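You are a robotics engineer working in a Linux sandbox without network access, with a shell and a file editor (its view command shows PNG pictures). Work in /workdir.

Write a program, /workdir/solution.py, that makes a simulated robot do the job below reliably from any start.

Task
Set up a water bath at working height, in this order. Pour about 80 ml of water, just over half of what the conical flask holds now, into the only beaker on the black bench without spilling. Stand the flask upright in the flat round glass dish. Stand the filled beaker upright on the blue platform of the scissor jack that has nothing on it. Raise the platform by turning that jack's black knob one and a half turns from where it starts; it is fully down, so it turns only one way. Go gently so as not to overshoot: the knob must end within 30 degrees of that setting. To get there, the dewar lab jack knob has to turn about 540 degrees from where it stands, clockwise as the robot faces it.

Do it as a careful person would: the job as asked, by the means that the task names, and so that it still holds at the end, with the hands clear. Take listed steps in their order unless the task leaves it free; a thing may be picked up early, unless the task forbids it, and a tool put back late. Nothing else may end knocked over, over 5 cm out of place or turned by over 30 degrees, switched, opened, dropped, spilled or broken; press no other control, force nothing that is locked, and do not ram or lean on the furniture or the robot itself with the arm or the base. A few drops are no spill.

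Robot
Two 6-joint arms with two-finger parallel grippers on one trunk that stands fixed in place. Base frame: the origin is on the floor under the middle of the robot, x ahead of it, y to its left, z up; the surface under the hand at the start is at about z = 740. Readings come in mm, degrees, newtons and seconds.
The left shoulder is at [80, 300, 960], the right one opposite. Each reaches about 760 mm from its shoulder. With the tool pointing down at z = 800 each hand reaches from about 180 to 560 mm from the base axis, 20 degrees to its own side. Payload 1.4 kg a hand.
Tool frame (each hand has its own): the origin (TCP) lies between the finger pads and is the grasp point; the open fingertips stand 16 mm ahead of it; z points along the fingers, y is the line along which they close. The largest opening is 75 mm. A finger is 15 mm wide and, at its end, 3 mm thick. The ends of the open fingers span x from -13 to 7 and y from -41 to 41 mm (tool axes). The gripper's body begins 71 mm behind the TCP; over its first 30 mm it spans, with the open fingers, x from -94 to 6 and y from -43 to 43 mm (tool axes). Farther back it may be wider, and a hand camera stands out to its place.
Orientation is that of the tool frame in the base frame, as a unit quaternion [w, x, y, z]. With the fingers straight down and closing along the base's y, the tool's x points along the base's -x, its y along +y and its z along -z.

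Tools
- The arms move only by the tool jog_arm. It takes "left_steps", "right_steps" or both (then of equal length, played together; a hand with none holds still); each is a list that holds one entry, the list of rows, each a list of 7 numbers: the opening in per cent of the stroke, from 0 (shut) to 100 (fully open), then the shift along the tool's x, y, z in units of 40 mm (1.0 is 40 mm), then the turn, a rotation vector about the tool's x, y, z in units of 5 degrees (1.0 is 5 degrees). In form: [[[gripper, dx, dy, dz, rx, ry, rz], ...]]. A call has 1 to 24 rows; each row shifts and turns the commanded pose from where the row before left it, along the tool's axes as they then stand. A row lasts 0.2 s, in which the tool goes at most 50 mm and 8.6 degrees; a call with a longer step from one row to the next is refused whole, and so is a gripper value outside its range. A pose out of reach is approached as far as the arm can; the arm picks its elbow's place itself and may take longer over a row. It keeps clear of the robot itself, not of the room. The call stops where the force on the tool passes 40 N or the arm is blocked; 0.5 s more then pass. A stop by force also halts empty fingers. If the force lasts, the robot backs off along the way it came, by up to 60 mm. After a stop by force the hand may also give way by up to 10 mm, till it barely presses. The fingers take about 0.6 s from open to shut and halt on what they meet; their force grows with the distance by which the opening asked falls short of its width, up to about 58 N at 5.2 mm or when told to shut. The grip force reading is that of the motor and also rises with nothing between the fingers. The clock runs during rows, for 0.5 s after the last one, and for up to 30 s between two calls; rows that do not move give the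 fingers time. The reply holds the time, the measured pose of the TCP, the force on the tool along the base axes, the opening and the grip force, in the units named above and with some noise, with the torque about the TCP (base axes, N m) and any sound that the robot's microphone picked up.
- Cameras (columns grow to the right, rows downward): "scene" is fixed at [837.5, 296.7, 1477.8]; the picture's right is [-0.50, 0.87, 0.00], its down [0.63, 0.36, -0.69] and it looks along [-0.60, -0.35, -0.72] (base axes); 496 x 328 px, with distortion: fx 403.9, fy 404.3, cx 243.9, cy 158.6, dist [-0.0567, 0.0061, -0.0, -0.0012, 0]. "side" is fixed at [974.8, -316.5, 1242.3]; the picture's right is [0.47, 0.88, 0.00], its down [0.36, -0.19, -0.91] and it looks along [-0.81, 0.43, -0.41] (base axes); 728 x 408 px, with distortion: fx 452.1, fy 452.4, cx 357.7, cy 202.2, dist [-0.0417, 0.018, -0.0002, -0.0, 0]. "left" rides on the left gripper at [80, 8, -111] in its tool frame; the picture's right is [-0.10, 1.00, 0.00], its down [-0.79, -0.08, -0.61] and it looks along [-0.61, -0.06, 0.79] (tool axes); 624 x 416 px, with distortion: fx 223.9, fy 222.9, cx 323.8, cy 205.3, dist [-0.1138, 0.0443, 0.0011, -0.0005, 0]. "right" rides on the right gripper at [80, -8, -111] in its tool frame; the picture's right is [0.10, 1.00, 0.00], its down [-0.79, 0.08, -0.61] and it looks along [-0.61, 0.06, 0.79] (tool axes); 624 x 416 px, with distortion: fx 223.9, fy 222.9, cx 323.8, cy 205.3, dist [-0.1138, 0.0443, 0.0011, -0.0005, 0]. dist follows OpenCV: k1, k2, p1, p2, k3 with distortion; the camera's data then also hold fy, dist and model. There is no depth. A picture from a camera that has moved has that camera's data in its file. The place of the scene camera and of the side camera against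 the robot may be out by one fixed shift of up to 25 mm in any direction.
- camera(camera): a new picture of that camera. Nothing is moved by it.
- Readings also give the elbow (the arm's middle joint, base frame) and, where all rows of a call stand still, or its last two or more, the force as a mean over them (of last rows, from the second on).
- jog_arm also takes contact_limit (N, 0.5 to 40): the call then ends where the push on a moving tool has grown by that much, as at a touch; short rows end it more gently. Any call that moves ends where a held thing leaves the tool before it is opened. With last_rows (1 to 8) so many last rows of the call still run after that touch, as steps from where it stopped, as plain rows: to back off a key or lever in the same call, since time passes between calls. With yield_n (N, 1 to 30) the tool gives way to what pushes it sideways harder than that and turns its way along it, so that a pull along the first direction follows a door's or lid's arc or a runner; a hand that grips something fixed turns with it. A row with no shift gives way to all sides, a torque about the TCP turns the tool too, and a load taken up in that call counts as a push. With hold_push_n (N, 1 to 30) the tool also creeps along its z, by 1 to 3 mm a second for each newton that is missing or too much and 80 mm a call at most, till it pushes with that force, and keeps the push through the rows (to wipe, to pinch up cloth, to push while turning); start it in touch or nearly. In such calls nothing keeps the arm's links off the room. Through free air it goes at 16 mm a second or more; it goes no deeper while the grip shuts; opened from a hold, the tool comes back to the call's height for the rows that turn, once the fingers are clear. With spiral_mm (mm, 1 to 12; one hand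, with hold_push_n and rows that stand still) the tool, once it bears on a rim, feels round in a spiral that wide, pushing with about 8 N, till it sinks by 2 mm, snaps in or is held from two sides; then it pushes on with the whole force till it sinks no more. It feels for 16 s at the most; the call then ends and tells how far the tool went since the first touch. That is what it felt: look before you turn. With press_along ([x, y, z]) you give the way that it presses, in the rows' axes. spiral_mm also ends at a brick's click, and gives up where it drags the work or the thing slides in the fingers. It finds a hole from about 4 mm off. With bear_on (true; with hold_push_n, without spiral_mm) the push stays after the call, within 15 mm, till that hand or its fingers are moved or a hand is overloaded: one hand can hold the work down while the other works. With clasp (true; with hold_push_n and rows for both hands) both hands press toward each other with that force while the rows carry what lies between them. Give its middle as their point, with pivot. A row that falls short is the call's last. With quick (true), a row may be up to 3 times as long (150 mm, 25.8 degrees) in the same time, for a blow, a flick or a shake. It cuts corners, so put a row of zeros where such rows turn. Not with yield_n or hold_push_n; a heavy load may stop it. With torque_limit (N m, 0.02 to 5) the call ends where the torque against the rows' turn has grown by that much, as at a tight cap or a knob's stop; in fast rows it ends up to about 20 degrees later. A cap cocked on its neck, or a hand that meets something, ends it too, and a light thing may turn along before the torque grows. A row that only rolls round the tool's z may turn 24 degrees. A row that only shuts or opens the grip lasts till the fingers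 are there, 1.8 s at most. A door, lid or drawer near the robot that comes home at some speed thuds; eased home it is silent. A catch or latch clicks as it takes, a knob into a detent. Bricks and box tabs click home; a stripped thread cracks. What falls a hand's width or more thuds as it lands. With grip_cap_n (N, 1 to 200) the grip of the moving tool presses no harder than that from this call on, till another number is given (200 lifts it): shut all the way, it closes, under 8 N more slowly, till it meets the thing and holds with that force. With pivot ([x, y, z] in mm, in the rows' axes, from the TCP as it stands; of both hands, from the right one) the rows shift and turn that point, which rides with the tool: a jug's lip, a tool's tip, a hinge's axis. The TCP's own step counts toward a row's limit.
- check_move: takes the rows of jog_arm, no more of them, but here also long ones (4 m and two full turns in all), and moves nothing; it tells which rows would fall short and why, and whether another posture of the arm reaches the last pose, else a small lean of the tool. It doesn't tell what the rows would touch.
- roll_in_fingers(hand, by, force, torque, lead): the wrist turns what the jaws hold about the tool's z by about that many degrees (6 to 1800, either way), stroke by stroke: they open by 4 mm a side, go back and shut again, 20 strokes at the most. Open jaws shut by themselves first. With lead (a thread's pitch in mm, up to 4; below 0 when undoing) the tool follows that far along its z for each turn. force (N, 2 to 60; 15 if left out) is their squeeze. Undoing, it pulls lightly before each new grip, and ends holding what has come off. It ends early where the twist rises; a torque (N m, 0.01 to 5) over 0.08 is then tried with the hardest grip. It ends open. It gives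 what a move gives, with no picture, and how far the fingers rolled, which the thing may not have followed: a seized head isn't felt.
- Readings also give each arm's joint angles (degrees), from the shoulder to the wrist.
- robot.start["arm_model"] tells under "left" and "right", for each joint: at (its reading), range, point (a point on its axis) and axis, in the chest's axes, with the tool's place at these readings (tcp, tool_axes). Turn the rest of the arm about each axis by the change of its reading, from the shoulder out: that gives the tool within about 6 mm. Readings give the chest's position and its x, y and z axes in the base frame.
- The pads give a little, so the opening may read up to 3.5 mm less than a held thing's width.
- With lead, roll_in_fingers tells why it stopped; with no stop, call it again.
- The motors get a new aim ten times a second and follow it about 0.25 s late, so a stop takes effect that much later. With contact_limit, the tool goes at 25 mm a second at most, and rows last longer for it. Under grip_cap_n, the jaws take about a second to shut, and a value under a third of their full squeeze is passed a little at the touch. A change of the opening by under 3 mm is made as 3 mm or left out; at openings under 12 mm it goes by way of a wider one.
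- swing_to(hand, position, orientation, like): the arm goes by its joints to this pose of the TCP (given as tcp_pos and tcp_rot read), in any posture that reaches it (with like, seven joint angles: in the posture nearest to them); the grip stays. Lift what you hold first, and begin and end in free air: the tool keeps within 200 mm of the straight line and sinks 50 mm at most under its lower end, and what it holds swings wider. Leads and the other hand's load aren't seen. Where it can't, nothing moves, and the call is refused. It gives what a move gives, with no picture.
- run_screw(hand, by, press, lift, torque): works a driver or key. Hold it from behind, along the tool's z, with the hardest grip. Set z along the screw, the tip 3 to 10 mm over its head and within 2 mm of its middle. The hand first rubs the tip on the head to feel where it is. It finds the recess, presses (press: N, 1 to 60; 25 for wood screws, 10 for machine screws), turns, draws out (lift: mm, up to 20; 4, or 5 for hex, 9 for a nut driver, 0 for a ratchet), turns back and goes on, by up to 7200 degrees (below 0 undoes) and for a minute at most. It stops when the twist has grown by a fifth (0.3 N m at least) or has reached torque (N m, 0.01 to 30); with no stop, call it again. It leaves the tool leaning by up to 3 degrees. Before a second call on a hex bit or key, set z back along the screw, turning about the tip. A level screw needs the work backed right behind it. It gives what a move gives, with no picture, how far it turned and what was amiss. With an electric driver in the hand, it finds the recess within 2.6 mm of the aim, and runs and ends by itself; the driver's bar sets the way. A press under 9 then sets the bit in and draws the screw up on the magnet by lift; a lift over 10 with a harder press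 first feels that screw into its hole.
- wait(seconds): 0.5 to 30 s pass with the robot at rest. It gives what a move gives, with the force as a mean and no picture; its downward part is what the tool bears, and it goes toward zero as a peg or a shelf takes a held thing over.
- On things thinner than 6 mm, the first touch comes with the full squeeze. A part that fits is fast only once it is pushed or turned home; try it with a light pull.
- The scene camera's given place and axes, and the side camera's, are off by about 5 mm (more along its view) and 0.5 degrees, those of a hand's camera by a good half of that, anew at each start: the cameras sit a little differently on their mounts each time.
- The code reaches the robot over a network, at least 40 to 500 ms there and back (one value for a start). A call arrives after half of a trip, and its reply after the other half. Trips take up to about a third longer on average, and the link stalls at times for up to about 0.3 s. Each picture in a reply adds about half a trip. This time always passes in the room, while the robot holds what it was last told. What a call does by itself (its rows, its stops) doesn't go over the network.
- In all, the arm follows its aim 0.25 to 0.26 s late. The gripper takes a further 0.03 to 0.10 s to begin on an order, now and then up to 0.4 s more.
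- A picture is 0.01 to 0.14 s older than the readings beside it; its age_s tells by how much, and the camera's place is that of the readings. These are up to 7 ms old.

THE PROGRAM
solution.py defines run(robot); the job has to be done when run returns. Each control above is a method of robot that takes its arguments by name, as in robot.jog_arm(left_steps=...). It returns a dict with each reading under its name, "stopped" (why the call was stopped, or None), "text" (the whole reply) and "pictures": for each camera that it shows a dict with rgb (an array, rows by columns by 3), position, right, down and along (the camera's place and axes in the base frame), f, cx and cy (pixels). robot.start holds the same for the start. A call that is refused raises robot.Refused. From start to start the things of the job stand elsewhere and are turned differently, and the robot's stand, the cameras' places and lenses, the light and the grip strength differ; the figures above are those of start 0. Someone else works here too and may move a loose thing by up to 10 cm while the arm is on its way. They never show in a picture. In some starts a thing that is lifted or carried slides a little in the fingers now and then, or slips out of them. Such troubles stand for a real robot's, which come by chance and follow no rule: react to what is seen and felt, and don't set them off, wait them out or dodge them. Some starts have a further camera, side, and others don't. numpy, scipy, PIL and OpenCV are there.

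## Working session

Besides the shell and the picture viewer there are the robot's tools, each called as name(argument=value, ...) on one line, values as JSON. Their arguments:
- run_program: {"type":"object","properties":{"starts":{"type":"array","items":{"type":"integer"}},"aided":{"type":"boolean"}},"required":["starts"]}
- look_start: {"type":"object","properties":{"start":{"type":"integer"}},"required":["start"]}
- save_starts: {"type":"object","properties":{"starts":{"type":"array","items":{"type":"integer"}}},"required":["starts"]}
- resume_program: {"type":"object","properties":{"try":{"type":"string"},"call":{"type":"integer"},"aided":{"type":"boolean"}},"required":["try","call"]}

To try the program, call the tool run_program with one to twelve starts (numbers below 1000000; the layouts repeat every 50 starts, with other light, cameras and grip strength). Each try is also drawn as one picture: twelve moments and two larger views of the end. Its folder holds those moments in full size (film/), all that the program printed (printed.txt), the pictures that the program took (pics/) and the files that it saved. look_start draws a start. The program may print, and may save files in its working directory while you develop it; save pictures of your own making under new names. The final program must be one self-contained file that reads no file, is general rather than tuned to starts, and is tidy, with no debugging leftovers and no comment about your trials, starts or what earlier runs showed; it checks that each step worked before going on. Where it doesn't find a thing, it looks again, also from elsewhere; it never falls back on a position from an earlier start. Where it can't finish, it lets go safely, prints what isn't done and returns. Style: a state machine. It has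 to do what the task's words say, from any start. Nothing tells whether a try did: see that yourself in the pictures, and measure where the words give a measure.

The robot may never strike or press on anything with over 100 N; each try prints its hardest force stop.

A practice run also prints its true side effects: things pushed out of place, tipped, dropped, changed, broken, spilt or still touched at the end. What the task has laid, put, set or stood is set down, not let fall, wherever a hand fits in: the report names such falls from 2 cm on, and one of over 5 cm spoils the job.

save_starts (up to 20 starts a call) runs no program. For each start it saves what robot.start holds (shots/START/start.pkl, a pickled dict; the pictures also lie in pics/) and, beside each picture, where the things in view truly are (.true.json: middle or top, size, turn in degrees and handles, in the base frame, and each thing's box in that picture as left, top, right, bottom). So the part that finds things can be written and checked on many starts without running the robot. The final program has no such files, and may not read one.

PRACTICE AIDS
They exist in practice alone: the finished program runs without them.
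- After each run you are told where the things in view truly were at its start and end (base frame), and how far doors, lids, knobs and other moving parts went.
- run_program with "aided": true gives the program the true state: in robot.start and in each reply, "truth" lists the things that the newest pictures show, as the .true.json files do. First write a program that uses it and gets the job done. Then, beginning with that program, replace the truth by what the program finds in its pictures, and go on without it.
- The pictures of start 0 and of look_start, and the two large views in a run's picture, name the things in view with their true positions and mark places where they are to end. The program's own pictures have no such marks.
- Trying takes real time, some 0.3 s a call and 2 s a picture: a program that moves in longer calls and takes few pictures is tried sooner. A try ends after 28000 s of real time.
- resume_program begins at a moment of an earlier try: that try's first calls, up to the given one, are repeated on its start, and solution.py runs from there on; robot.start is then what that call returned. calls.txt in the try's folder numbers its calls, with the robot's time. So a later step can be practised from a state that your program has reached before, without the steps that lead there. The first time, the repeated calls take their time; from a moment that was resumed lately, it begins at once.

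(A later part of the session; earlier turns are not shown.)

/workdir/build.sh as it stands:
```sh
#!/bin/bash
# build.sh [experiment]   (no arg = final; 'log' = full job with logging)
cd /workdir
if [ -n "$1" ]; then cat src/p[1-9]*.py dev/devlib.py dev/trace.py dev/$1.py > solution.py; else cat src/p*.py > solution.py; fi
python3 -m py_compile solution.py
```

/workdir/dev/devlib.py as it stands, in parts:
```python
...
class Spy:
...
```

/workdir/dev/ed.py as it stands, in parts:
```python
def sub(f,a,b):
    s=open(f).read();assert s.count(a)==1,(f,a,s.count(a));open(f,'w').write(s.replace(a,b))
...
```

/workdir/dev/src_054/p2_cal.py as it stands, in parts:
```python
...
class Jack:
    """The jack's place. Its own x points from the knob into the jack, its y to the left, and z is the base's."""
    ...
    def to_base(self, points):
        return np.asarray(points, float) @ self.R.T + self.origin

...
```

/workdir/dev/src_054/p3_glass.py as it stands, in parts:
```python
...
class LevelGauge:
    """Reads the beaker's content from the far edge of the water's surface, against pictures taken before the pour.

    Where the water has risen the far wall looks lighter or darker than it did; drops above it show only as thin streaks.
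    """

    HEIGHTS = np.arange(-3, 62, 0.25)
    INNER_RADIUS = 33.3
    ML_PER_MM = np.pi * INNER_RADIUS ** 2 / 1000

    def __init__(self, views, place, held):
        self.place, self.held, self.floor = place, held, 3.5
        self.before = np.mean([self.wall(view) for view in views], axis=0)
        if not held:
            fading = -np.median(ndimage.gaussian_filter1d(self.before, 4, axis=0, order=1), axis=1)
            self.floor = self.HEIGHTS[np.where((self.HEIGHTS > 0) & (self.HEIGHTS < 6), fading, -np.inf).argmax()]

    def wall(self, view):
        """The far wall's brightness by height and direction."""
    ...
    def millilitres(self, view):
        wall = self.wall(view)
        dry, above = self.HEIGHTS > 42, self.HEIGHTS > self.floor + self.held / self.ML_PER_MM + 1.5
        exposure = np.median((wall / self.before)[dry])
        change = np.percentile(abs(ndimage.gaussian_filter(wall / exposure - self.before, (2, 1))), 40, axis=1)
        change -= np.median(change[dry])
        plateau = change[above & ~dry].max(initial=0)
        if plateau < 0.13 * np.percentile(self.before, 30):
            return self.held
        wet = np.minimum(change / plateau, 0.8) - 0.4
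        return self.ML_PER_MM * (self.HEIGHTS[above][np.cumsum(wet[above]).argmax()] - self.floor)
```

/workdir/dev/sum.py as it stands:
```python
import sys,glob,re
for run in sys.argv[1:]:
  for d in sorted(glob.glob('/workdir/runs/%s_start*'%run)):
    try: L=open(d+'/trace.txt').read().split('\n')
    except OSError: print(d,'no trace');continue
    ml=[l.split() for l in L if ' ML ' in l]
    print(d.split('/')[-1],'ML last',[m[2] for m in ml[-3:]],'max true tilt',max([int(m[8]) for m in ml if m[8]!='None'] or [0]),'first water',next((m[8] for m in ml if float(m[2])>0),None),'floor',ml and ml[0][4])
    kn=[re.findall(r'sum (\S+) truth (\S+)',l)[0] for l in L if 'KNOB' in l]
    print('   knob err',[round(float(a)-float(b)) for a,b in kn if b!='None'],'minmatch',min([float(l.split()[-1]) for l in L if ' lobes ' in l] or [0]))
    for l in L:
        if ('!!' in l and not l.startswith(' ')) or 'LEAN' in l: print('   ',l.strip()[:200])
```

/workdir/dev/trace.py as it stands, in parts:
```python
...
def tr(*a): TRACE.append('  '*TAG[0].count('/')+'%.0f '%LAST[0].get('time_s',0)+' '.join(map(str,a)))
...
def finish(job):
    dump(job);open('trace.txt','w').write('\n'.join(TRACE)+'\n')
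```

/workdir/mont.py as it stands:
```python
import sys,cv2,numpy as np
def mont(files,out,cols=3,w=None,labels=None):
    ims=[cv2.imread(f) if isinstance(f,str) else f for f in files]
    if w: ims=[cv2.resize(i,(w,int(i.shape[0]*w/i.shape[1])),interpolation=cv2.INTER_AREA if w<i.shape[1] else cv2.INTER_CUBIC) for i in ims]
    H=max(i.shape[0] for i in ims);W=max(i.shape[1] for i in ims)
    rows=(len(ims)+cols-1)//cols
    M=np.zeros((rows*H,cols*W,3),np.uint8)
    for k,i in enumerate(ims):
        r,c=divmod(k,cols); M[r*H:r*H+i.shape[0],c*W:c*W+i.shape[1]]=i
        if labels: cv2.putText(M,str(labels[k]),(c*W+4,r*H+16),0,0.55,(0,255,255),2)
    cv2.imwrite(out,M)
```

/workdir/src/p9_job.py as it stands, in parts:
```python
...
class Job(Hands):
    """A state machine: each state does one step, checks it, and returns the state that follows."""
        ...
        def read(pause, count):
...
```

View /tmp/g.png

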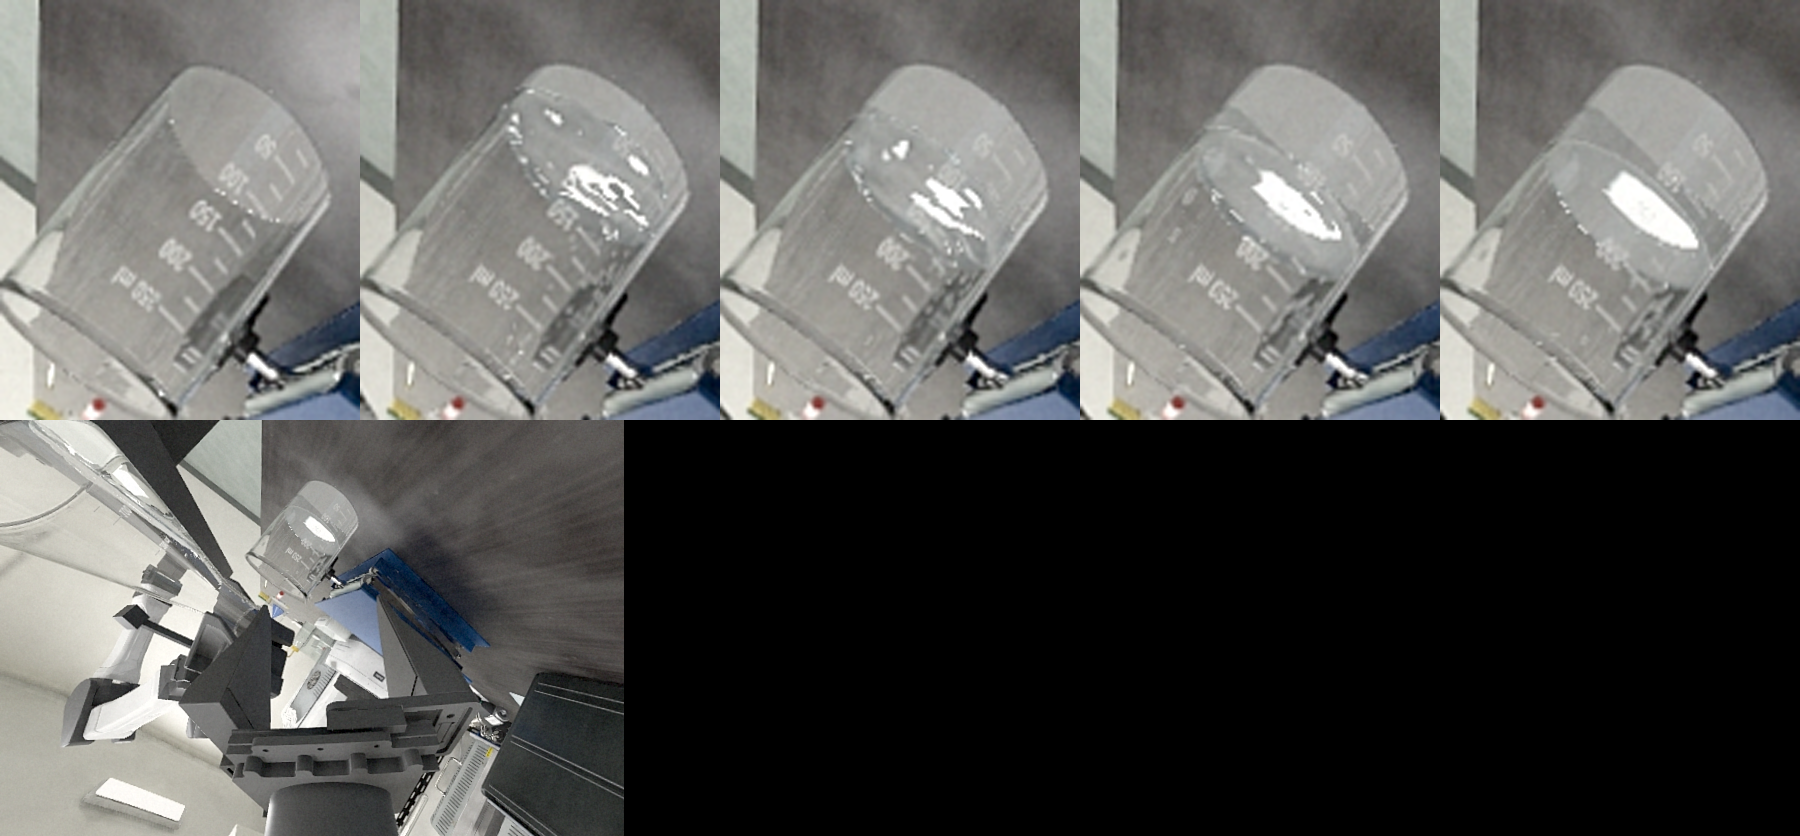

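```bash
cd /workdir; OMP_NUM_THREADS=1 python3 dev/gcache.py 043 044 045 046 054 055 | awk '{printf "%s:%s ", $1, $4}'; echo; cat dev/gt.py | head -50; cat dev/gw.py
```

```text
043_start140:84 043_start144:83 043_start145:83 043_start146:78 043_start147:82 043_start148:82 044_start101:88 044_start103:82 044_start104:87 044_start106:81 044_start107:83 044_start109:81 044_start149:79 045_start100:75 045_start109:84 045_start150:81 045_start151:80 045_start152:86 045_start153:79 045_start154:84 045_start155:79 046_start156:78 046_start157:80 046_start158:77 046_start159:79 046_start160:84 046_start161:84 046_start162:83 046_start163:78 046_start164:77 046_start165:79 046_start166:87 046_start167:78 054_start164:82 054_start165:82 054_start168:77 054_start169:78 054_start170:77 054_start171:83 054_start172:79 054_start173:77 055_start174:118 055_start177:77 
exec(open('/workdir/dev/load.py').read())
C=pickle.load(open('/workdir/dev/gauge.pkl','rb'))
H=LevelGauge.HEIGHTS;K=LevelGauge.ML_PER_MM
def level(lighter,before,floor,thr):
    above=H>floor+1.5
    plateau=lighter[above&(H<42)].max(initial=0)
    if plateau<thr: return 0.
    wet=np.minimum(lighter/plateau,.8)-.4
    return K*(H[above][np.cumsum(wet[above]).argmax()]-floor)
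def old(w,b,f):
    e=np.percentile((w/b)[H>42],40)
    return level(ndimage.gaussian_filter1d(np.percentile(w/e-b,40,axis=1),2),b,f,.13*np.median(b))
def flip(k=1.5,pc=40):
    def g(w,b,f):
        e=np.percentile((w/b)[H>42],40)
        bench=np.percentile(b[(H>8)&(H<40)],25)
        ch=(w/e-b)*np.where(b>k*bench,-1,1)
        return level(ndimage.gaussian_filter1d(np.percentile(ch,pc,axis=1),2),b,f,.13*bench)
    return g
def absd(pc=40,thr=.13):
    def g(w,b,f):
        e=np.median((w/b)[H>42])
        ch=abs(ndimage.gaussian_filter(w/e-b,(2,1)))
        l=np.percentile(ch,pc,axis=1);l=l-np.median(l[H>42])
        return level(l,b,f,thr*np.percentile(b,30))
    return g
def masked(k=1.35,pc=40):
    def g(w,b,f):
        e=np.percentile((w/b)[H>42],40)
        bench=np.percentile(b[(H>8)&(H<40)],25)
        ch=np.where(b>k*bench,np.nan,w/e-b)
        l=np.nan_to_num(np.nanpercentile(ch,pc,axis=1))
        return level(ndimage.gaussian_filter1d(l,2),b,f,.13*bench)
    return g
import warnings;warnings.simplefilter('ignore')
M=dict(old=old,flip=flip(),abs40=absd(),abs30=absd(30),abs25=absd(25,.11),mask=masked())
if __name__=='__main__':
  res={m:[] for m in M};dry={m:0 for m in M}
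  for n,c in C.items():
    if n=='035_start119': continue
    r=c['rec'];b=(r[0]['wall']+r[1]['wall'])/2
    if n=='041_start140': r=r[:24]
    true=np.fmax.accumulate([x['true'] for x in r])
    out={m:np.array([g(x['wall'],b,c['floor']) for x in r[2:]]) for m,g in M.items()}
    for m in M:
        dry[m]+=int((out[m][true[2:]<79]>0).sum())
        if true[-1]>=88: res[m].append(np.median(out[m][-3:])-(81+10*(true[-1]-90)))
    print(n,'%3d'%(81+10*(true[-1]-90)),' '.join('%s %3.0f'%(m,np.median(out[m][-3:])) for m in M), ' maxdiff vs old', ' '.join('%3.0f'%abs(out[m]-out['old'])[out['old']>40].max(initial=0) for m in M))
  for m in M: print(m,np.mean(res[m]).round(1),np.std(res[m]).round(1),np.abs(res[m]).max().round(1),'dry false',dry[m])
exec(open('/workdir/dev/load.py').read())
C=pickle.load(open('/workdir/dev/gauge.pkl','rb'))
rows=[]
for n in sys.argv[1:]:
    r=C[n]['rec'];b=(r[0]['wall']+r[1]['wall'])/2
    idx=np.unique(np.linspace(2,min(len(r)-1,30),9).astype(int))
    ims=[np.clip(b*1.5,0,255)]
    for i in idx:
        w=r[i]['wall'];e=np.percentile((w/b)[LevelGauge.HEIGHTS>42],40)
        ims.append(np.clip(128+(w/e/b-1)*250,0,255))
    ims=[cv2.cvtColor(cv2.resize(im[::-1].astype(np.uint8),(135,260),interpolation=cv2.INTER_NEAREST),cv2.COLOR_GRAY2BGR) for im in ims]
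    for im,i in zip(ims[1:],idx):
        cv2.putText(im,'%d %.0f %s'%(i,r[i]['ml'],r[i]['true']),(3,12),0,.4,(0,255,0))
    cv2.putText(ims[0],n,(3,12),0,.4,(0,255,0))
    row=np.hstack(ims);rows.append(cv2.copyMakeBorder(row,0,4,0,1350-row.shape[1],0))
cv2.imwrite('/tmp/g.png',np.vstack(rows))
```

```bash
cd /workdir && OMP_NUM_THREADS=1 python3 dev/gw.py 055_start174 041_start140 054_start170 044_start101 054_start165
```

```text
(no output)
```

View /tmp/g.png

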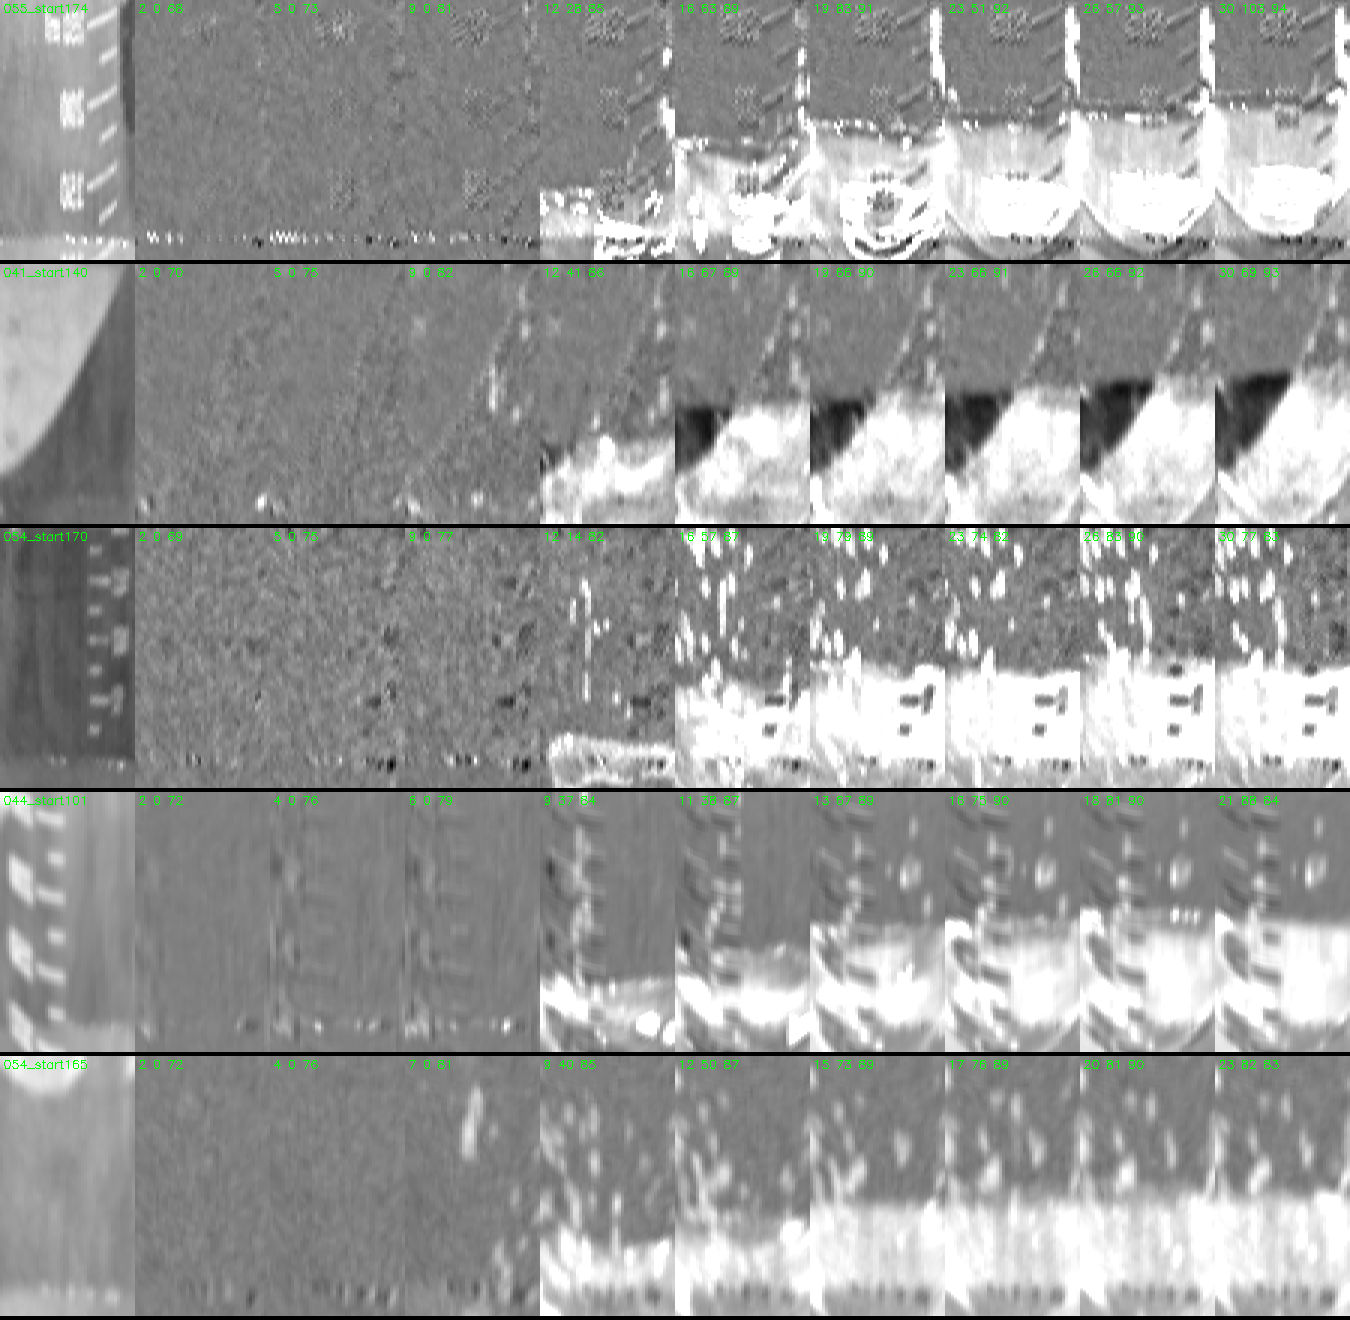

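```bash
cd /workdir && cat > dev/gt4.py <<'E'
exec(open('/workdir/dev/load.py').read())
C=pickle.load(open('/workdir/dev/gauge.pkl','rb'))
H=LevelGauge.HEIGHTS;K=LevelGauge.ML_PER_MM
def prof(w,b,pc=40):
    e=np.median((w/b)[H>42]);l=np.percentile(abs(ndimage.gaussian_filter(w/e-b,(2,1))),pc,axis=1);return l-np.median(l[H>42])
if __name__=='__main__':
  R=[]
  for n,c in C.items():
    if n in('035_start119',): continue
    r=c['rec'];b=(r[0]['wall']+r[1]['wall'])/2
    x=r[19] if n in('055_start174','041_start140') else r[-1]
    l=prof(x['wall'],b);ml=84 if n=='055_start174' else x['ml'];h=c['floor']+ml/K
    R.append((l[(H>c['floor']+1.5)&(H<42)].max(),l[(H>h-5)&(H<h-2)].mean(),l[(H>h+2.5)&(H<h+9)].mean(),np.percentile(b,30),x['wall'].max(),(x['wall']>215).mean(),n))
  A=np.array([r[:6] for r in R]);print(len(A))
  for i,nm in enumerate(('plateau','edge','above','ref','max','sat')): print(nm,np.percentile(A[:,i],[0,2,10,50,90,98,100]))
  for nm,v in(('plateau/ref',A[:,0]/A[:,3]),('edge/ref',A[:,1]/A[:,3]),('edge/plateau',A[:,1]/A[:,0]),('above/ref',A[:,2]/A[:,3])): print(nm,np.percentile(v,[0,2,10,50,90,98,100]))
  for r in sorted(R,key=lambda r:r[1]/r[0])[:7]+sorted(R,key=lambda r:-r[2])[:4]+sorted(R,key=lambda r:r[1])[:4]: print(np.array(r[:6]),r[6])
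E
OMP_NUM_THREADS=1 python3 dev/gt4.py
```

```text
90
plateau [20.27 23.8  27.98 36.79 44.71 52.62 58.29]
edge [15.08 18.07 24.7  33.46 41.74 47.53 49.74]
above [-1.06 -0.95 -0.35  0.54  1.74  3.89 10.66]
ref [ 49.    50.87  57.48  77.66  96.19 103.56 112.76]
max [110.16 125.78 136.94 167.28 229.14 256.84 257.  ]
sat [0.   0.   0.   0.   0.   0.02 0.05]
plateau/ref [0.28 0.3  0.35 0.47 0.69 0.85 0.89]
edge/ref [0.19 0.24 0.3  0.43 0.63 0.81 0.84]
edge/plateau [0.5  0.6  0.82 0.93 0.98 0.99 0.99]
above/ref [-0.02 -0.02 -0.    0.01  0.02  0.05  0.16]
[ 29.88  15.08   0.94  81.46 202.45   0.  ] 037_start118
[ 27.11  15.38   0.12  79.96 183.6    0.  ] 038_start114
[ 58.29  35.28   4.7  101.08 256.91   0.05] 055_start174
[ 35.85  24.89   0.12  82.82 222.21   0.  ] 039_start124
[ 30.54  21.7    0.58  77.92 207.62   0.  ] 038_start118
[ 37.96  30.13   0.42  86.95 234.23   0.01] 045_start154
[ 46.21  36.79   0.49  93.82 195.27   0.  ] 044_start101
[ 31.3   30.43  10.66  68.09 152.87   0.  ] 041_start140
[ 58.29  35.28   4.7  101.08 256.91   0.05] 055_start174
[ 52.73  49.74   3.66  59.03 136.35   0.  ] 040_start133
[ 35.39  34.61   3.02  96.03 156.85   0.  ] 054_start168
[ 29.88  15.08   0.94  81.46 202.45   0.  ] 037_start118
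[ 27.11  15.38   0.12  79.96 183.6    0.  ] 038_start114
[ 20.27  18.83   0.28  62.57 230.6    0.  ] 041_start139
[ 22.28  20.89   0.    73.07 175.35   0.  ] 045_start155
```

```bash
cd /workdir && cat > dev/gt5.py <<'E'
__name__='x'
exec(open('/workdir/dev/gt4.py').read())
def G(cap,pc=40,cut=.4):
    def g(w,b,f):
        l=prof(w,b,pc);above=H>f+1.5;p=l[above&(H<42)].max(initial=0)
        if p<.13*np.percentile(b,30): return 0.
        wet=np.minimum(l/min(p,cap),2*cut)-cut
        return K*(H[above][np.cumsum(wet[above]).argmax()]-f)
    return g
M={'old':G(999),'36':G(36),'30':G(30),'25':G(25),'20':G(20),'30/30':G(30,30),'25/30':G(25,30),'20/30':G(20,30),'20/25':G(20,25)}
res={m:[] for m in M};fin={m:[] for m in M};names=[];o174={}
for n,c in C.items():
    if n=='035_start119': continue
    r=c['rec'];b=(r[0]['wall']+r[1]['wall'])/2
    if n=='041_start140': r=r[:24]
    if n=='055_start174': r=r[:33]
    true=np.fmax.accumulate([x['true'] for x in r])[2:]
    out={m:np.array([g(x['wall'],b,c['floor']) for x in r[2:]]) for m,g in M.items()}
    model=np.maximum(0,78+9.5*(true-89.5));names+=[(n[4:],i+2) for i in range(len(true))]
    if n=='055_start174': o174=out;print('true',true[9:])
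    for m in M:
        res[m]+=list(out[m]-model)
        if true[-1]>=88 and n!='055_start174': fin[m].append(np.median(out[m][-3:])-np.median(out['old'][-3:]))
for m in M:
    x=np.array(res[m]);print('%6s'%m,'n',len(x),'>20:',(x>20).sum(),'>35:',(x>35).sum(),'<-20:',(x<-20).sum(),'<-30',(x<-30).sum(),'rms %.1f'%x.std(),'final vs old %.1f max %.1f'%(np.mean(fin[m]),np.abs(fin[m]).max()),[names[i] for i in np.where(x>30)[0]][:6])
for m in M: print('%6s'%m,o174[m][9:].round().astype(int))
E
OMP_NUM_THREADS=1 python3 dev/gt5.py
```

```text
true [84 85 87 88 89 89 89 89 91 91 91 91 92 92 93 93 94 94 94 94 94 94]
   old n 2069 >20: 0 >35: 0 <-20: 15 <-30 11 rms 6.3 final vs old 0.0 max 0.0 []
    36 n 2069 >20: 0 >35: 0 <-20: 2 <-30 0 rms 5.0 final vs old 0.4 max 2.6 []
    30 n 2069 >20: 0 >35: 0 <-20: 2 <-30 0 rms 5.1 final vs old 1.1 max 4.4 []
    25 n 2069 >20: 2 >35: 0 <-20: 1 <-30 0 rms 5.2 final vs old 1.9 max 4.4 []
    20 n 2069 >20: 7 >35: 0 <-20: 0 <-30 0 rms 5.4 final vs old 2.8 max 5.2 []
 30/30 n 2069 >20: 0 >35: 0 <-20: 3 <-30 0 rms 5.2 final vs old 0.5 max 2.6 []
 25/30 n 2069 >20: 0 >35: 0 <-20: 3 <-30 0 rms 5.4 final vs old 1.3 max 3.5 []
 20/30 n 2069 >20: 2 >35: 0 <-20: 1 <-30 0 rms 5.4 final vs old 2.1 max 4.4 []
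 20/25 n 2069 >20: 1 >35: 0 <-20: 3 <-30 1 rms 5.6 final vs old 1.8 max 4.4 []
   old [ 24  28  25  49  64  63  38  69  83  67  46  46  51  84  64  57  57  66  62 103  62  60]
    36 [ 24  30  37  68  69  68  76  87  85  99  87  86  94  95 105 105 105 106 111 110 115 115]
    30 [ 24  35  41  69  70  69  77  88  86 100  88  87  95  96 105 106 105 108 111 111 116 116]
    25 [ 25  38  43  69  70  70  78  89  99 101  88  88  98  98 105 106 106 109 112 112 118 117]
    20 [ 27  40  44  69  71  71  87  89 100 101  89  88  98  98 106 107 107 109 114 114 118 118]
 30/30 [ 24  33  38  68  68  67  73  87  86  91  86  85  94  94 104 105 105 105 110 111 113 114]
 25/30 [ 24  36  39  69  68  68  75  87  86 100  87  86  95  95 105 106 105 107 110 111 114 114]
 20/30 [ 25  39  41  69  69  71  77  88  87 101  88  87  96  97 106 106 106 109 111 111 116 116]
 20/25 [ 24  37  41  69  68  68  74  87  86  92  87  86  95  95 105 104 106 107 111 111 114 115]
```

```bash
cd /workdir && python3 - <<'E'
exec(open('dev/ed.py').read())
f='src/p3_glass.py'
sub(f,"""    ML_PER_MM = np.pi * INNER_RADIUS ** 2 / 1000
""","""    ML_PER_MM = np.pi * INNER_RADIUS ** 2 / 1000
    CONTRAST = 30.0  # grey levels; a greater change is the glare of a lamp on the water
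""")
sub(f,"(2, 1))), 40, axis=1)","(2, 1))), 30, axis=1)")
sub(f,"plateau = change[above & ~dry].max(initial=0)","plateau = min(change[above & ~dry].max(initial=0), self.CONTRAST)")
E
cat > dev/e13.py <<'E'

_sd=Job.step_done
def step_done(s):
    if len(s.open_steps)==2:
        j=s.calibration.jack;s.calibration.jack=Jack(*j.to_base([-12,25,0])[:2],j.yaw+3);s.calibration.views=[]
    return _sd(s)
Job.step_done=step_done
_lp2=lobe_phase;NL=[0]
def lobe_phase(*a):
    r=_lp2(*a);NL[0]+=1;tr('viewer',a[0].name)
    return (r[0],0.) if NL[0] in(10,15,16,21,22,23) else r
Job.MOST_TROUBLES=5
def run(robot):
    job=JOB[0]=Job(Spy(robot))
    try: job.run()
    finally: finish(job)
E
./build.sh e13 && echo ok; grep -c "viewer" runs/055_start174/trace.txt;  grep "viewer" runs/055_start174/trace.txt | awk '{printf "%s:%s ",$1,$3}'
```

```text
ok
24
3397:right 3424:right 3450:right 3477:right 3504:right 3531:right 3558:right 3585:right 3612:right 3638:right 3641:right 3668:right 3694:right 3721:right 3748:right 3751:right 3759:left 3782:right 3808:right 3835:right 3861:right 3864:right 3872:left 3874:left 
```

run_program(starts=[174,177], aided=true)

```text
start 174: the program ran to its end; ended at 1033 s after 659 calls; force stops 0; side effects: none; picture: runs/056_start174/film.png
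truly, at the start (base frame, mm): conical flask middle [488.0, -126.0, 812.0], turned -35.0 degrees; lab beaker middle [319.0, 132.0, 787.0], turned 168.0 degrees; petri dish middle [358.0, -254.0, 747.0], turned -104.0 degrees; dewar lab jack top top [480.0, 50.0, 796.0], turned -90.0 degrees; dewar lab jack knob middle [383.0, 50.0, 768.0], turned to -0.0 degrees (shut 0.0, open 5040.0); lid middle [540.0, 410.0, 829.0], turned -90.0 degrees; soapy water tray middle [528.0, -350.0, 761.0], turned -90.0 degrees; silica sand jar middle [540.0, 410.0, 786.0], turned -90.0 degrees; lid middle [540.0, 490.0, 829.0], turned -90.0 degrees; front organiser lid middle [647.0, 327.0, 896.0], turned to -0.0 degrees (shut 0.0, open 100.0); silica gel jar middle [540.0, 490.0, 786.0], turned -90.0 degrees; wiping cloth middle [357.0, 528.0, 741.0], its own corners [[234.0, 654.0, 741.0], [230.0, 415.0, 741.0], [471.0, 408.0, 741.0], [476.0, 647.0, 741.0]], 100% lying open; dewar lab jack thrust collar middle [390.0, 50.0, 768.0], slid to -0.0 (shut -2.0, open 70.0); dewar lab jack upper inner arm middle [448.0, 50.0, 779.0], turned to -0.0 degrees (shut -2.0, open 62.0); dewar lab jack platform middle [480.0, 50.0, 793.0], slid to -0.0 (shut 0.0, open 126.0); dewar lab jack lower inner arm middle [436.0, 50.0, 764.0], turned to -0.0 degrees (shut -2.0, open 62.0)
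truly, at the end (base frame, mm): conical flask middle [361.0, -255.0, 824.0], turned -48.0 degrees; lab beaker middle [484.0, 46.0, 857.0], turned -151.0 degrees; petri dish middle [361.0, -255.0, 747.0], turned -110.0 degrees; dewar lab jack top top [480.0, 50.0, 809.0], turned -90.0 degrees; dewar lab jack knob middle [384.0, 50.0, 775.0], turned to 540.0 degrees (shut 0.0, open 5040.0); lid middle [540.0, 410.0, 829.0], turned -90.0 degrees; front organiser lid middle [647.0, 327.0, 896.0], turned to -0.0 degrees (shut 0.0, open 100.0); lid middle [540.0, 490.0, 829.0], turned -90.0 degrees; silica sand jar middle [540.0, 410.0, 786.0], turned -90.0 degrees; second organiser lid middle [704.0, 327.0, 896.0], turned to -0.0 degrees (shut 0.0, open 100.0); slit foam collar middle [715.0, -336.0, 907.0]; soapy water tray middle [528.0, -350.0, 761.0], turned -90.0 degrees; foam pad middle [712.0, -334.0, 882.0]; silica gel jar middle [540.0, 490.0, 786.0], turned -90.0 degrees; ultrasonic cleaner lid middle [712.0, -346.0, 867.0], turned to -0.0 degrees (shut 0.0, open 100.0); wiping cloth middle [357.0, 528.0, 741.0], its own corners [[234.0, 654.0, 741.0], [230.0, 415.0, 741.0], [471.0, 408.0, 741.0], [476.0, 647.0, 741.0]], 100% lying open
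truly, parts that move: dewar lab jack knob turns from 0 (shut) to 5040 (open) degrees: -0 at the start, -0 to 540 on the way, 540 at the end; front organiser lid turns from 0 (shut) to 100 (open) degrees: -0 at the start, -0 to -0 on the way, -0 at the end; dewar lab jack thrust collar slides from -2 (shut) to 70 (open) mm: -0 at the start, -0 to 3.8 on the way, 3.8 at the end; dewar lab jack upper inner arm turns from -2 (shut) to 62 (open) degrees: -0 at the start, -0 to 4.8 on the way, 4.8 at the end; dewar lab jack platform slides from 0 (shut) to 126 (open) mm: -0 at the start, -0 to 13.5 on the way, 13.5 at the end; dewar lab jack lower inner arm turns from -2 (shut) to 62 (open) degrees: -0 at the start, -0 to 2.4 on the way, 2.4 at the end; second organiser lid turns from 0 (shut) to 100 (open) degrees: -0 at the start, -0 to -0 on the way, -0 at the end; dewar lab jack upper outer arm turns from -2 (shut) to 62 (open) degrees: -0 at the start, -0 to 4.8 on the way, 4.8 at the end
Trouble: the flask does not sit in the dish
Trouble: the knob is not seen

start 177: the program ran to its end; ended at 824 s after 575 calls; force stops 0; side effects: none; picture: runs/056_start177/film.png
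truly, at the start (base frame, mm): conical flask middle [442.0, -248.0, 812.0], turned -51.0 degrees; lab beaker middle [621.0, 216.0, 787.0], turned -76.0 degrees; petri dish middle [225.0, -190.0, 747.0], turned 148.0 degrees; dewar lab jack top top [587.0, -92.0, 796.0], turned -135.0 degrees; dewar lab jack knob middle [518.0, -23.0, 768.0], turned to -0.0 degrees (shut 0.0, open 5040.0); soapy water tray middle [338.0, -409.0, 761.0], turned -135.0 degrees; ultrasonic cleaner start key middle [538.0, -457.0, 815.0], slid to -0.0 (shut 0.0, open 2.0); foam pad middle [480.0, -528.0, 882.0]; slit foam collar middle [480.0, -532.0, 907.0]; ultrasonic cleaner lid middle [471.0, -536.0, 867.0], turned to -0.0 degrees (shut 0.0, open 100.0); ultrasonic cleaner middle [479.0, -541.0, 802.0], turned -136.0 degrees; spare lead plug middle [584.0, -453.0, 748.0], turned -135.0 degrees; dewar lab jack platform middle [587.0, -92.0, 793.0], slid to -0.0 (shut 0.0, open 126.0); dewar lab jack upper outer arm middle [609.0, -114.0, 779.0], turned to -0.0 degrees (shut -2.0, open 62.0); dewar lab jack upper inner arm middle [565.0, -70.0, 779.0], turned to -0.0 degrees (shut -2.0, open 62.0); dewar lab jack lower outer arm middle [618.0, -123.0, 764.0], turned to -0.0 degrees (shut -2.0, open 62.0)
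truly, at the end (base frame, mm): conical flask middle [220.0, -193.0, 824.0], turned -64.0 degrees; lab beaker middle [588.0, -94.0, 857.0], turned -105.0 degrees; petri dish middle [220.0, -194.0, 747.0], turned 147.0 degrees; dewar lab jack top top [585.0, -92.0, 809.0], turned -134.0 degrees; dewar lab jack knob middle [516.0, -24.0, 775.0], turned to 538.1 degrees (shut 0.0, open 5040.0); slit foam collar middle [480.0, -532.0, 907.0]; foam pad middle [480.0, -528.0, 882.0]; ultrasonic cleaner lid middle [471.0, -536.0, 867.0], turned to -0.0 degrees (shut 0.0, open 100.0); ultrasonic cleaner start key middle [538.0, -457.0, 815.0], slid to -0.0 (shut 0.0, open 2.0); soapy water tray middle [338.0, -409.0, 761.0], turned -135.0 degrees; ultrasonic cleaner middle [479.0, -541.0, 802.0], turned -136.0 degrees; spare lead plug middle [584.0, -453.0, 748.0], turned -135.0 degrees; lower rod holder bolt middle [627.0, -699.0, 1075.0], turned to 0.0 degrees (shut 0.0, open 360.0); dewar lab jack platform middle [585.0, -92.0, 807.0], slid to 13.5 (shut 0.0, open 126.0); lower rod holder middle [601.0, -725.0, 1078.0], slid to 0.0 (shut 0.0, open 170.0); dewar lab jack upper outer arm middle [607.0, -114.0, 791.0], turned to 4.8 degrees (shut -2.0, open 62.0)
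truly, parts that move: dewar lab jack knob turns from 0 (shut) to 5040 (open) degrees: -0 at the start, -0 to 538.1 on the way, 538.1 at the end; ultrasonic cleaner start key slides from 0 (shut) to 2 (open) mm: -0 at the start, -0 to -0 on the way, -0 at the end; ultrasonic cleaner lid turns from 0 (shut) to 100 (open) degrees: -0 at the start, -0 to -0 on the way, -0 at the end; dewar lab jack platform slides from 0 (shut) to 126 (open) mm: -0 at the start, -0 to 13.5 on the way, 13.5 at the end; dewar lab jack upper outer arm turns from -2 (shut) to 62 (open) degrees: -0 at the start, -0 to 4.8 on the way, 4.8 at the end; dewar lab jack upper inner arm turns from -2 (shut) to 62 (open) degrees: -0 at the start, -0 to 4.8 on the way, 4.8 at the end; dewar lab jack lower outer arm turns from -2 (shut) to 62 (open) degrees: -0 at the start, -0 to 4.8 on the way, 4.8 at the end; dewar lab jack lower inner arm turns from -2 (shut) to 62 (open) degrees: -0 at the start, -0 to 2.4 on the way, 2.4 at the end
Trouble: the knob is not seen
```

```bash
cd /workdir; cp -r src dev/src_056; python3 dev/sum.py 056 | cut -c1-200; grep "lobes" runs/056_start174/trace.txt | head -6; grep "lobes" runs/056_start177/trace.txt | head -6; grep " ML " runs/056_start174/trace.txt | awk '{print $3,$9}' | tr '\n' ';'
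```

```text
056_start174 ML last ['81.0', '81.0', '80.1'] max true tilt 90 first water 84 floor 3.00
   knob err [0, 0, -1, 0, 0, 0, -1, 0, 0, 0, 0, 0, 0, -1, 0, 0, 0] minmatch 0.19
    319 LEAN m 1.14 [ 359.06 -261.59  751.5 ] [-2.  9.  0.] true 7
    319 check_flask !! Trouble('the flask does not sit in the dish')
    441 LEAN m 1.14 [ 371.41 -259.81  751.5 ] [1. 1. 0.] true 1
    522 turn_knob !! Trouble('the knob is not seen')
056_start177 ML last ['77.5', '77.5', '77.5'] max true tilt 89 first water 84 floor 3.75
   knob err [0, 1, 0, 0, 2, 2, 1, 2, 0, 0, 0, 3, 2, 0, 0, 2, -1] minmatch 0.16
    399 LEAN m 1.05 [ 219.82 -192.42  751.5 ] [-2.  2.  0.] true 2
    482 turn_knob !! Trouble('the knob is not seen')
  510 lobes 11 m 0.21
  512 lobes 11 m 0.22
  520 lobes 7 m 0.19
  522 lobes 47 m 0.20
  577 lobes 13 m 0.75
  604 lobes 46 m 0.78
  469 lobes 11 m 0.19
  471 lobes 17 m 0.20
  480 lobes 45 m 0.16
  482 lobes 29 m 0.16
  544 lobes 12 m 0.71
  566 lobes 47 m 0.71
0.0 68;0.0 69;0.0 71;0.0 73;0.0 75;0.0 76;0.0 79;0.0 80;0.0 82;25.3 84;34.0 85;37.4 86;62.7 88;59.2 88;56.6 88;64.4 89;69.7 89;74.9 90;75.8 90;77.5 90;77.5 90;81.0 84;81.0 84;80.1 84;
```

```bash
cd /workdir && ./build.sh log && echo built
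```

```text
built
```

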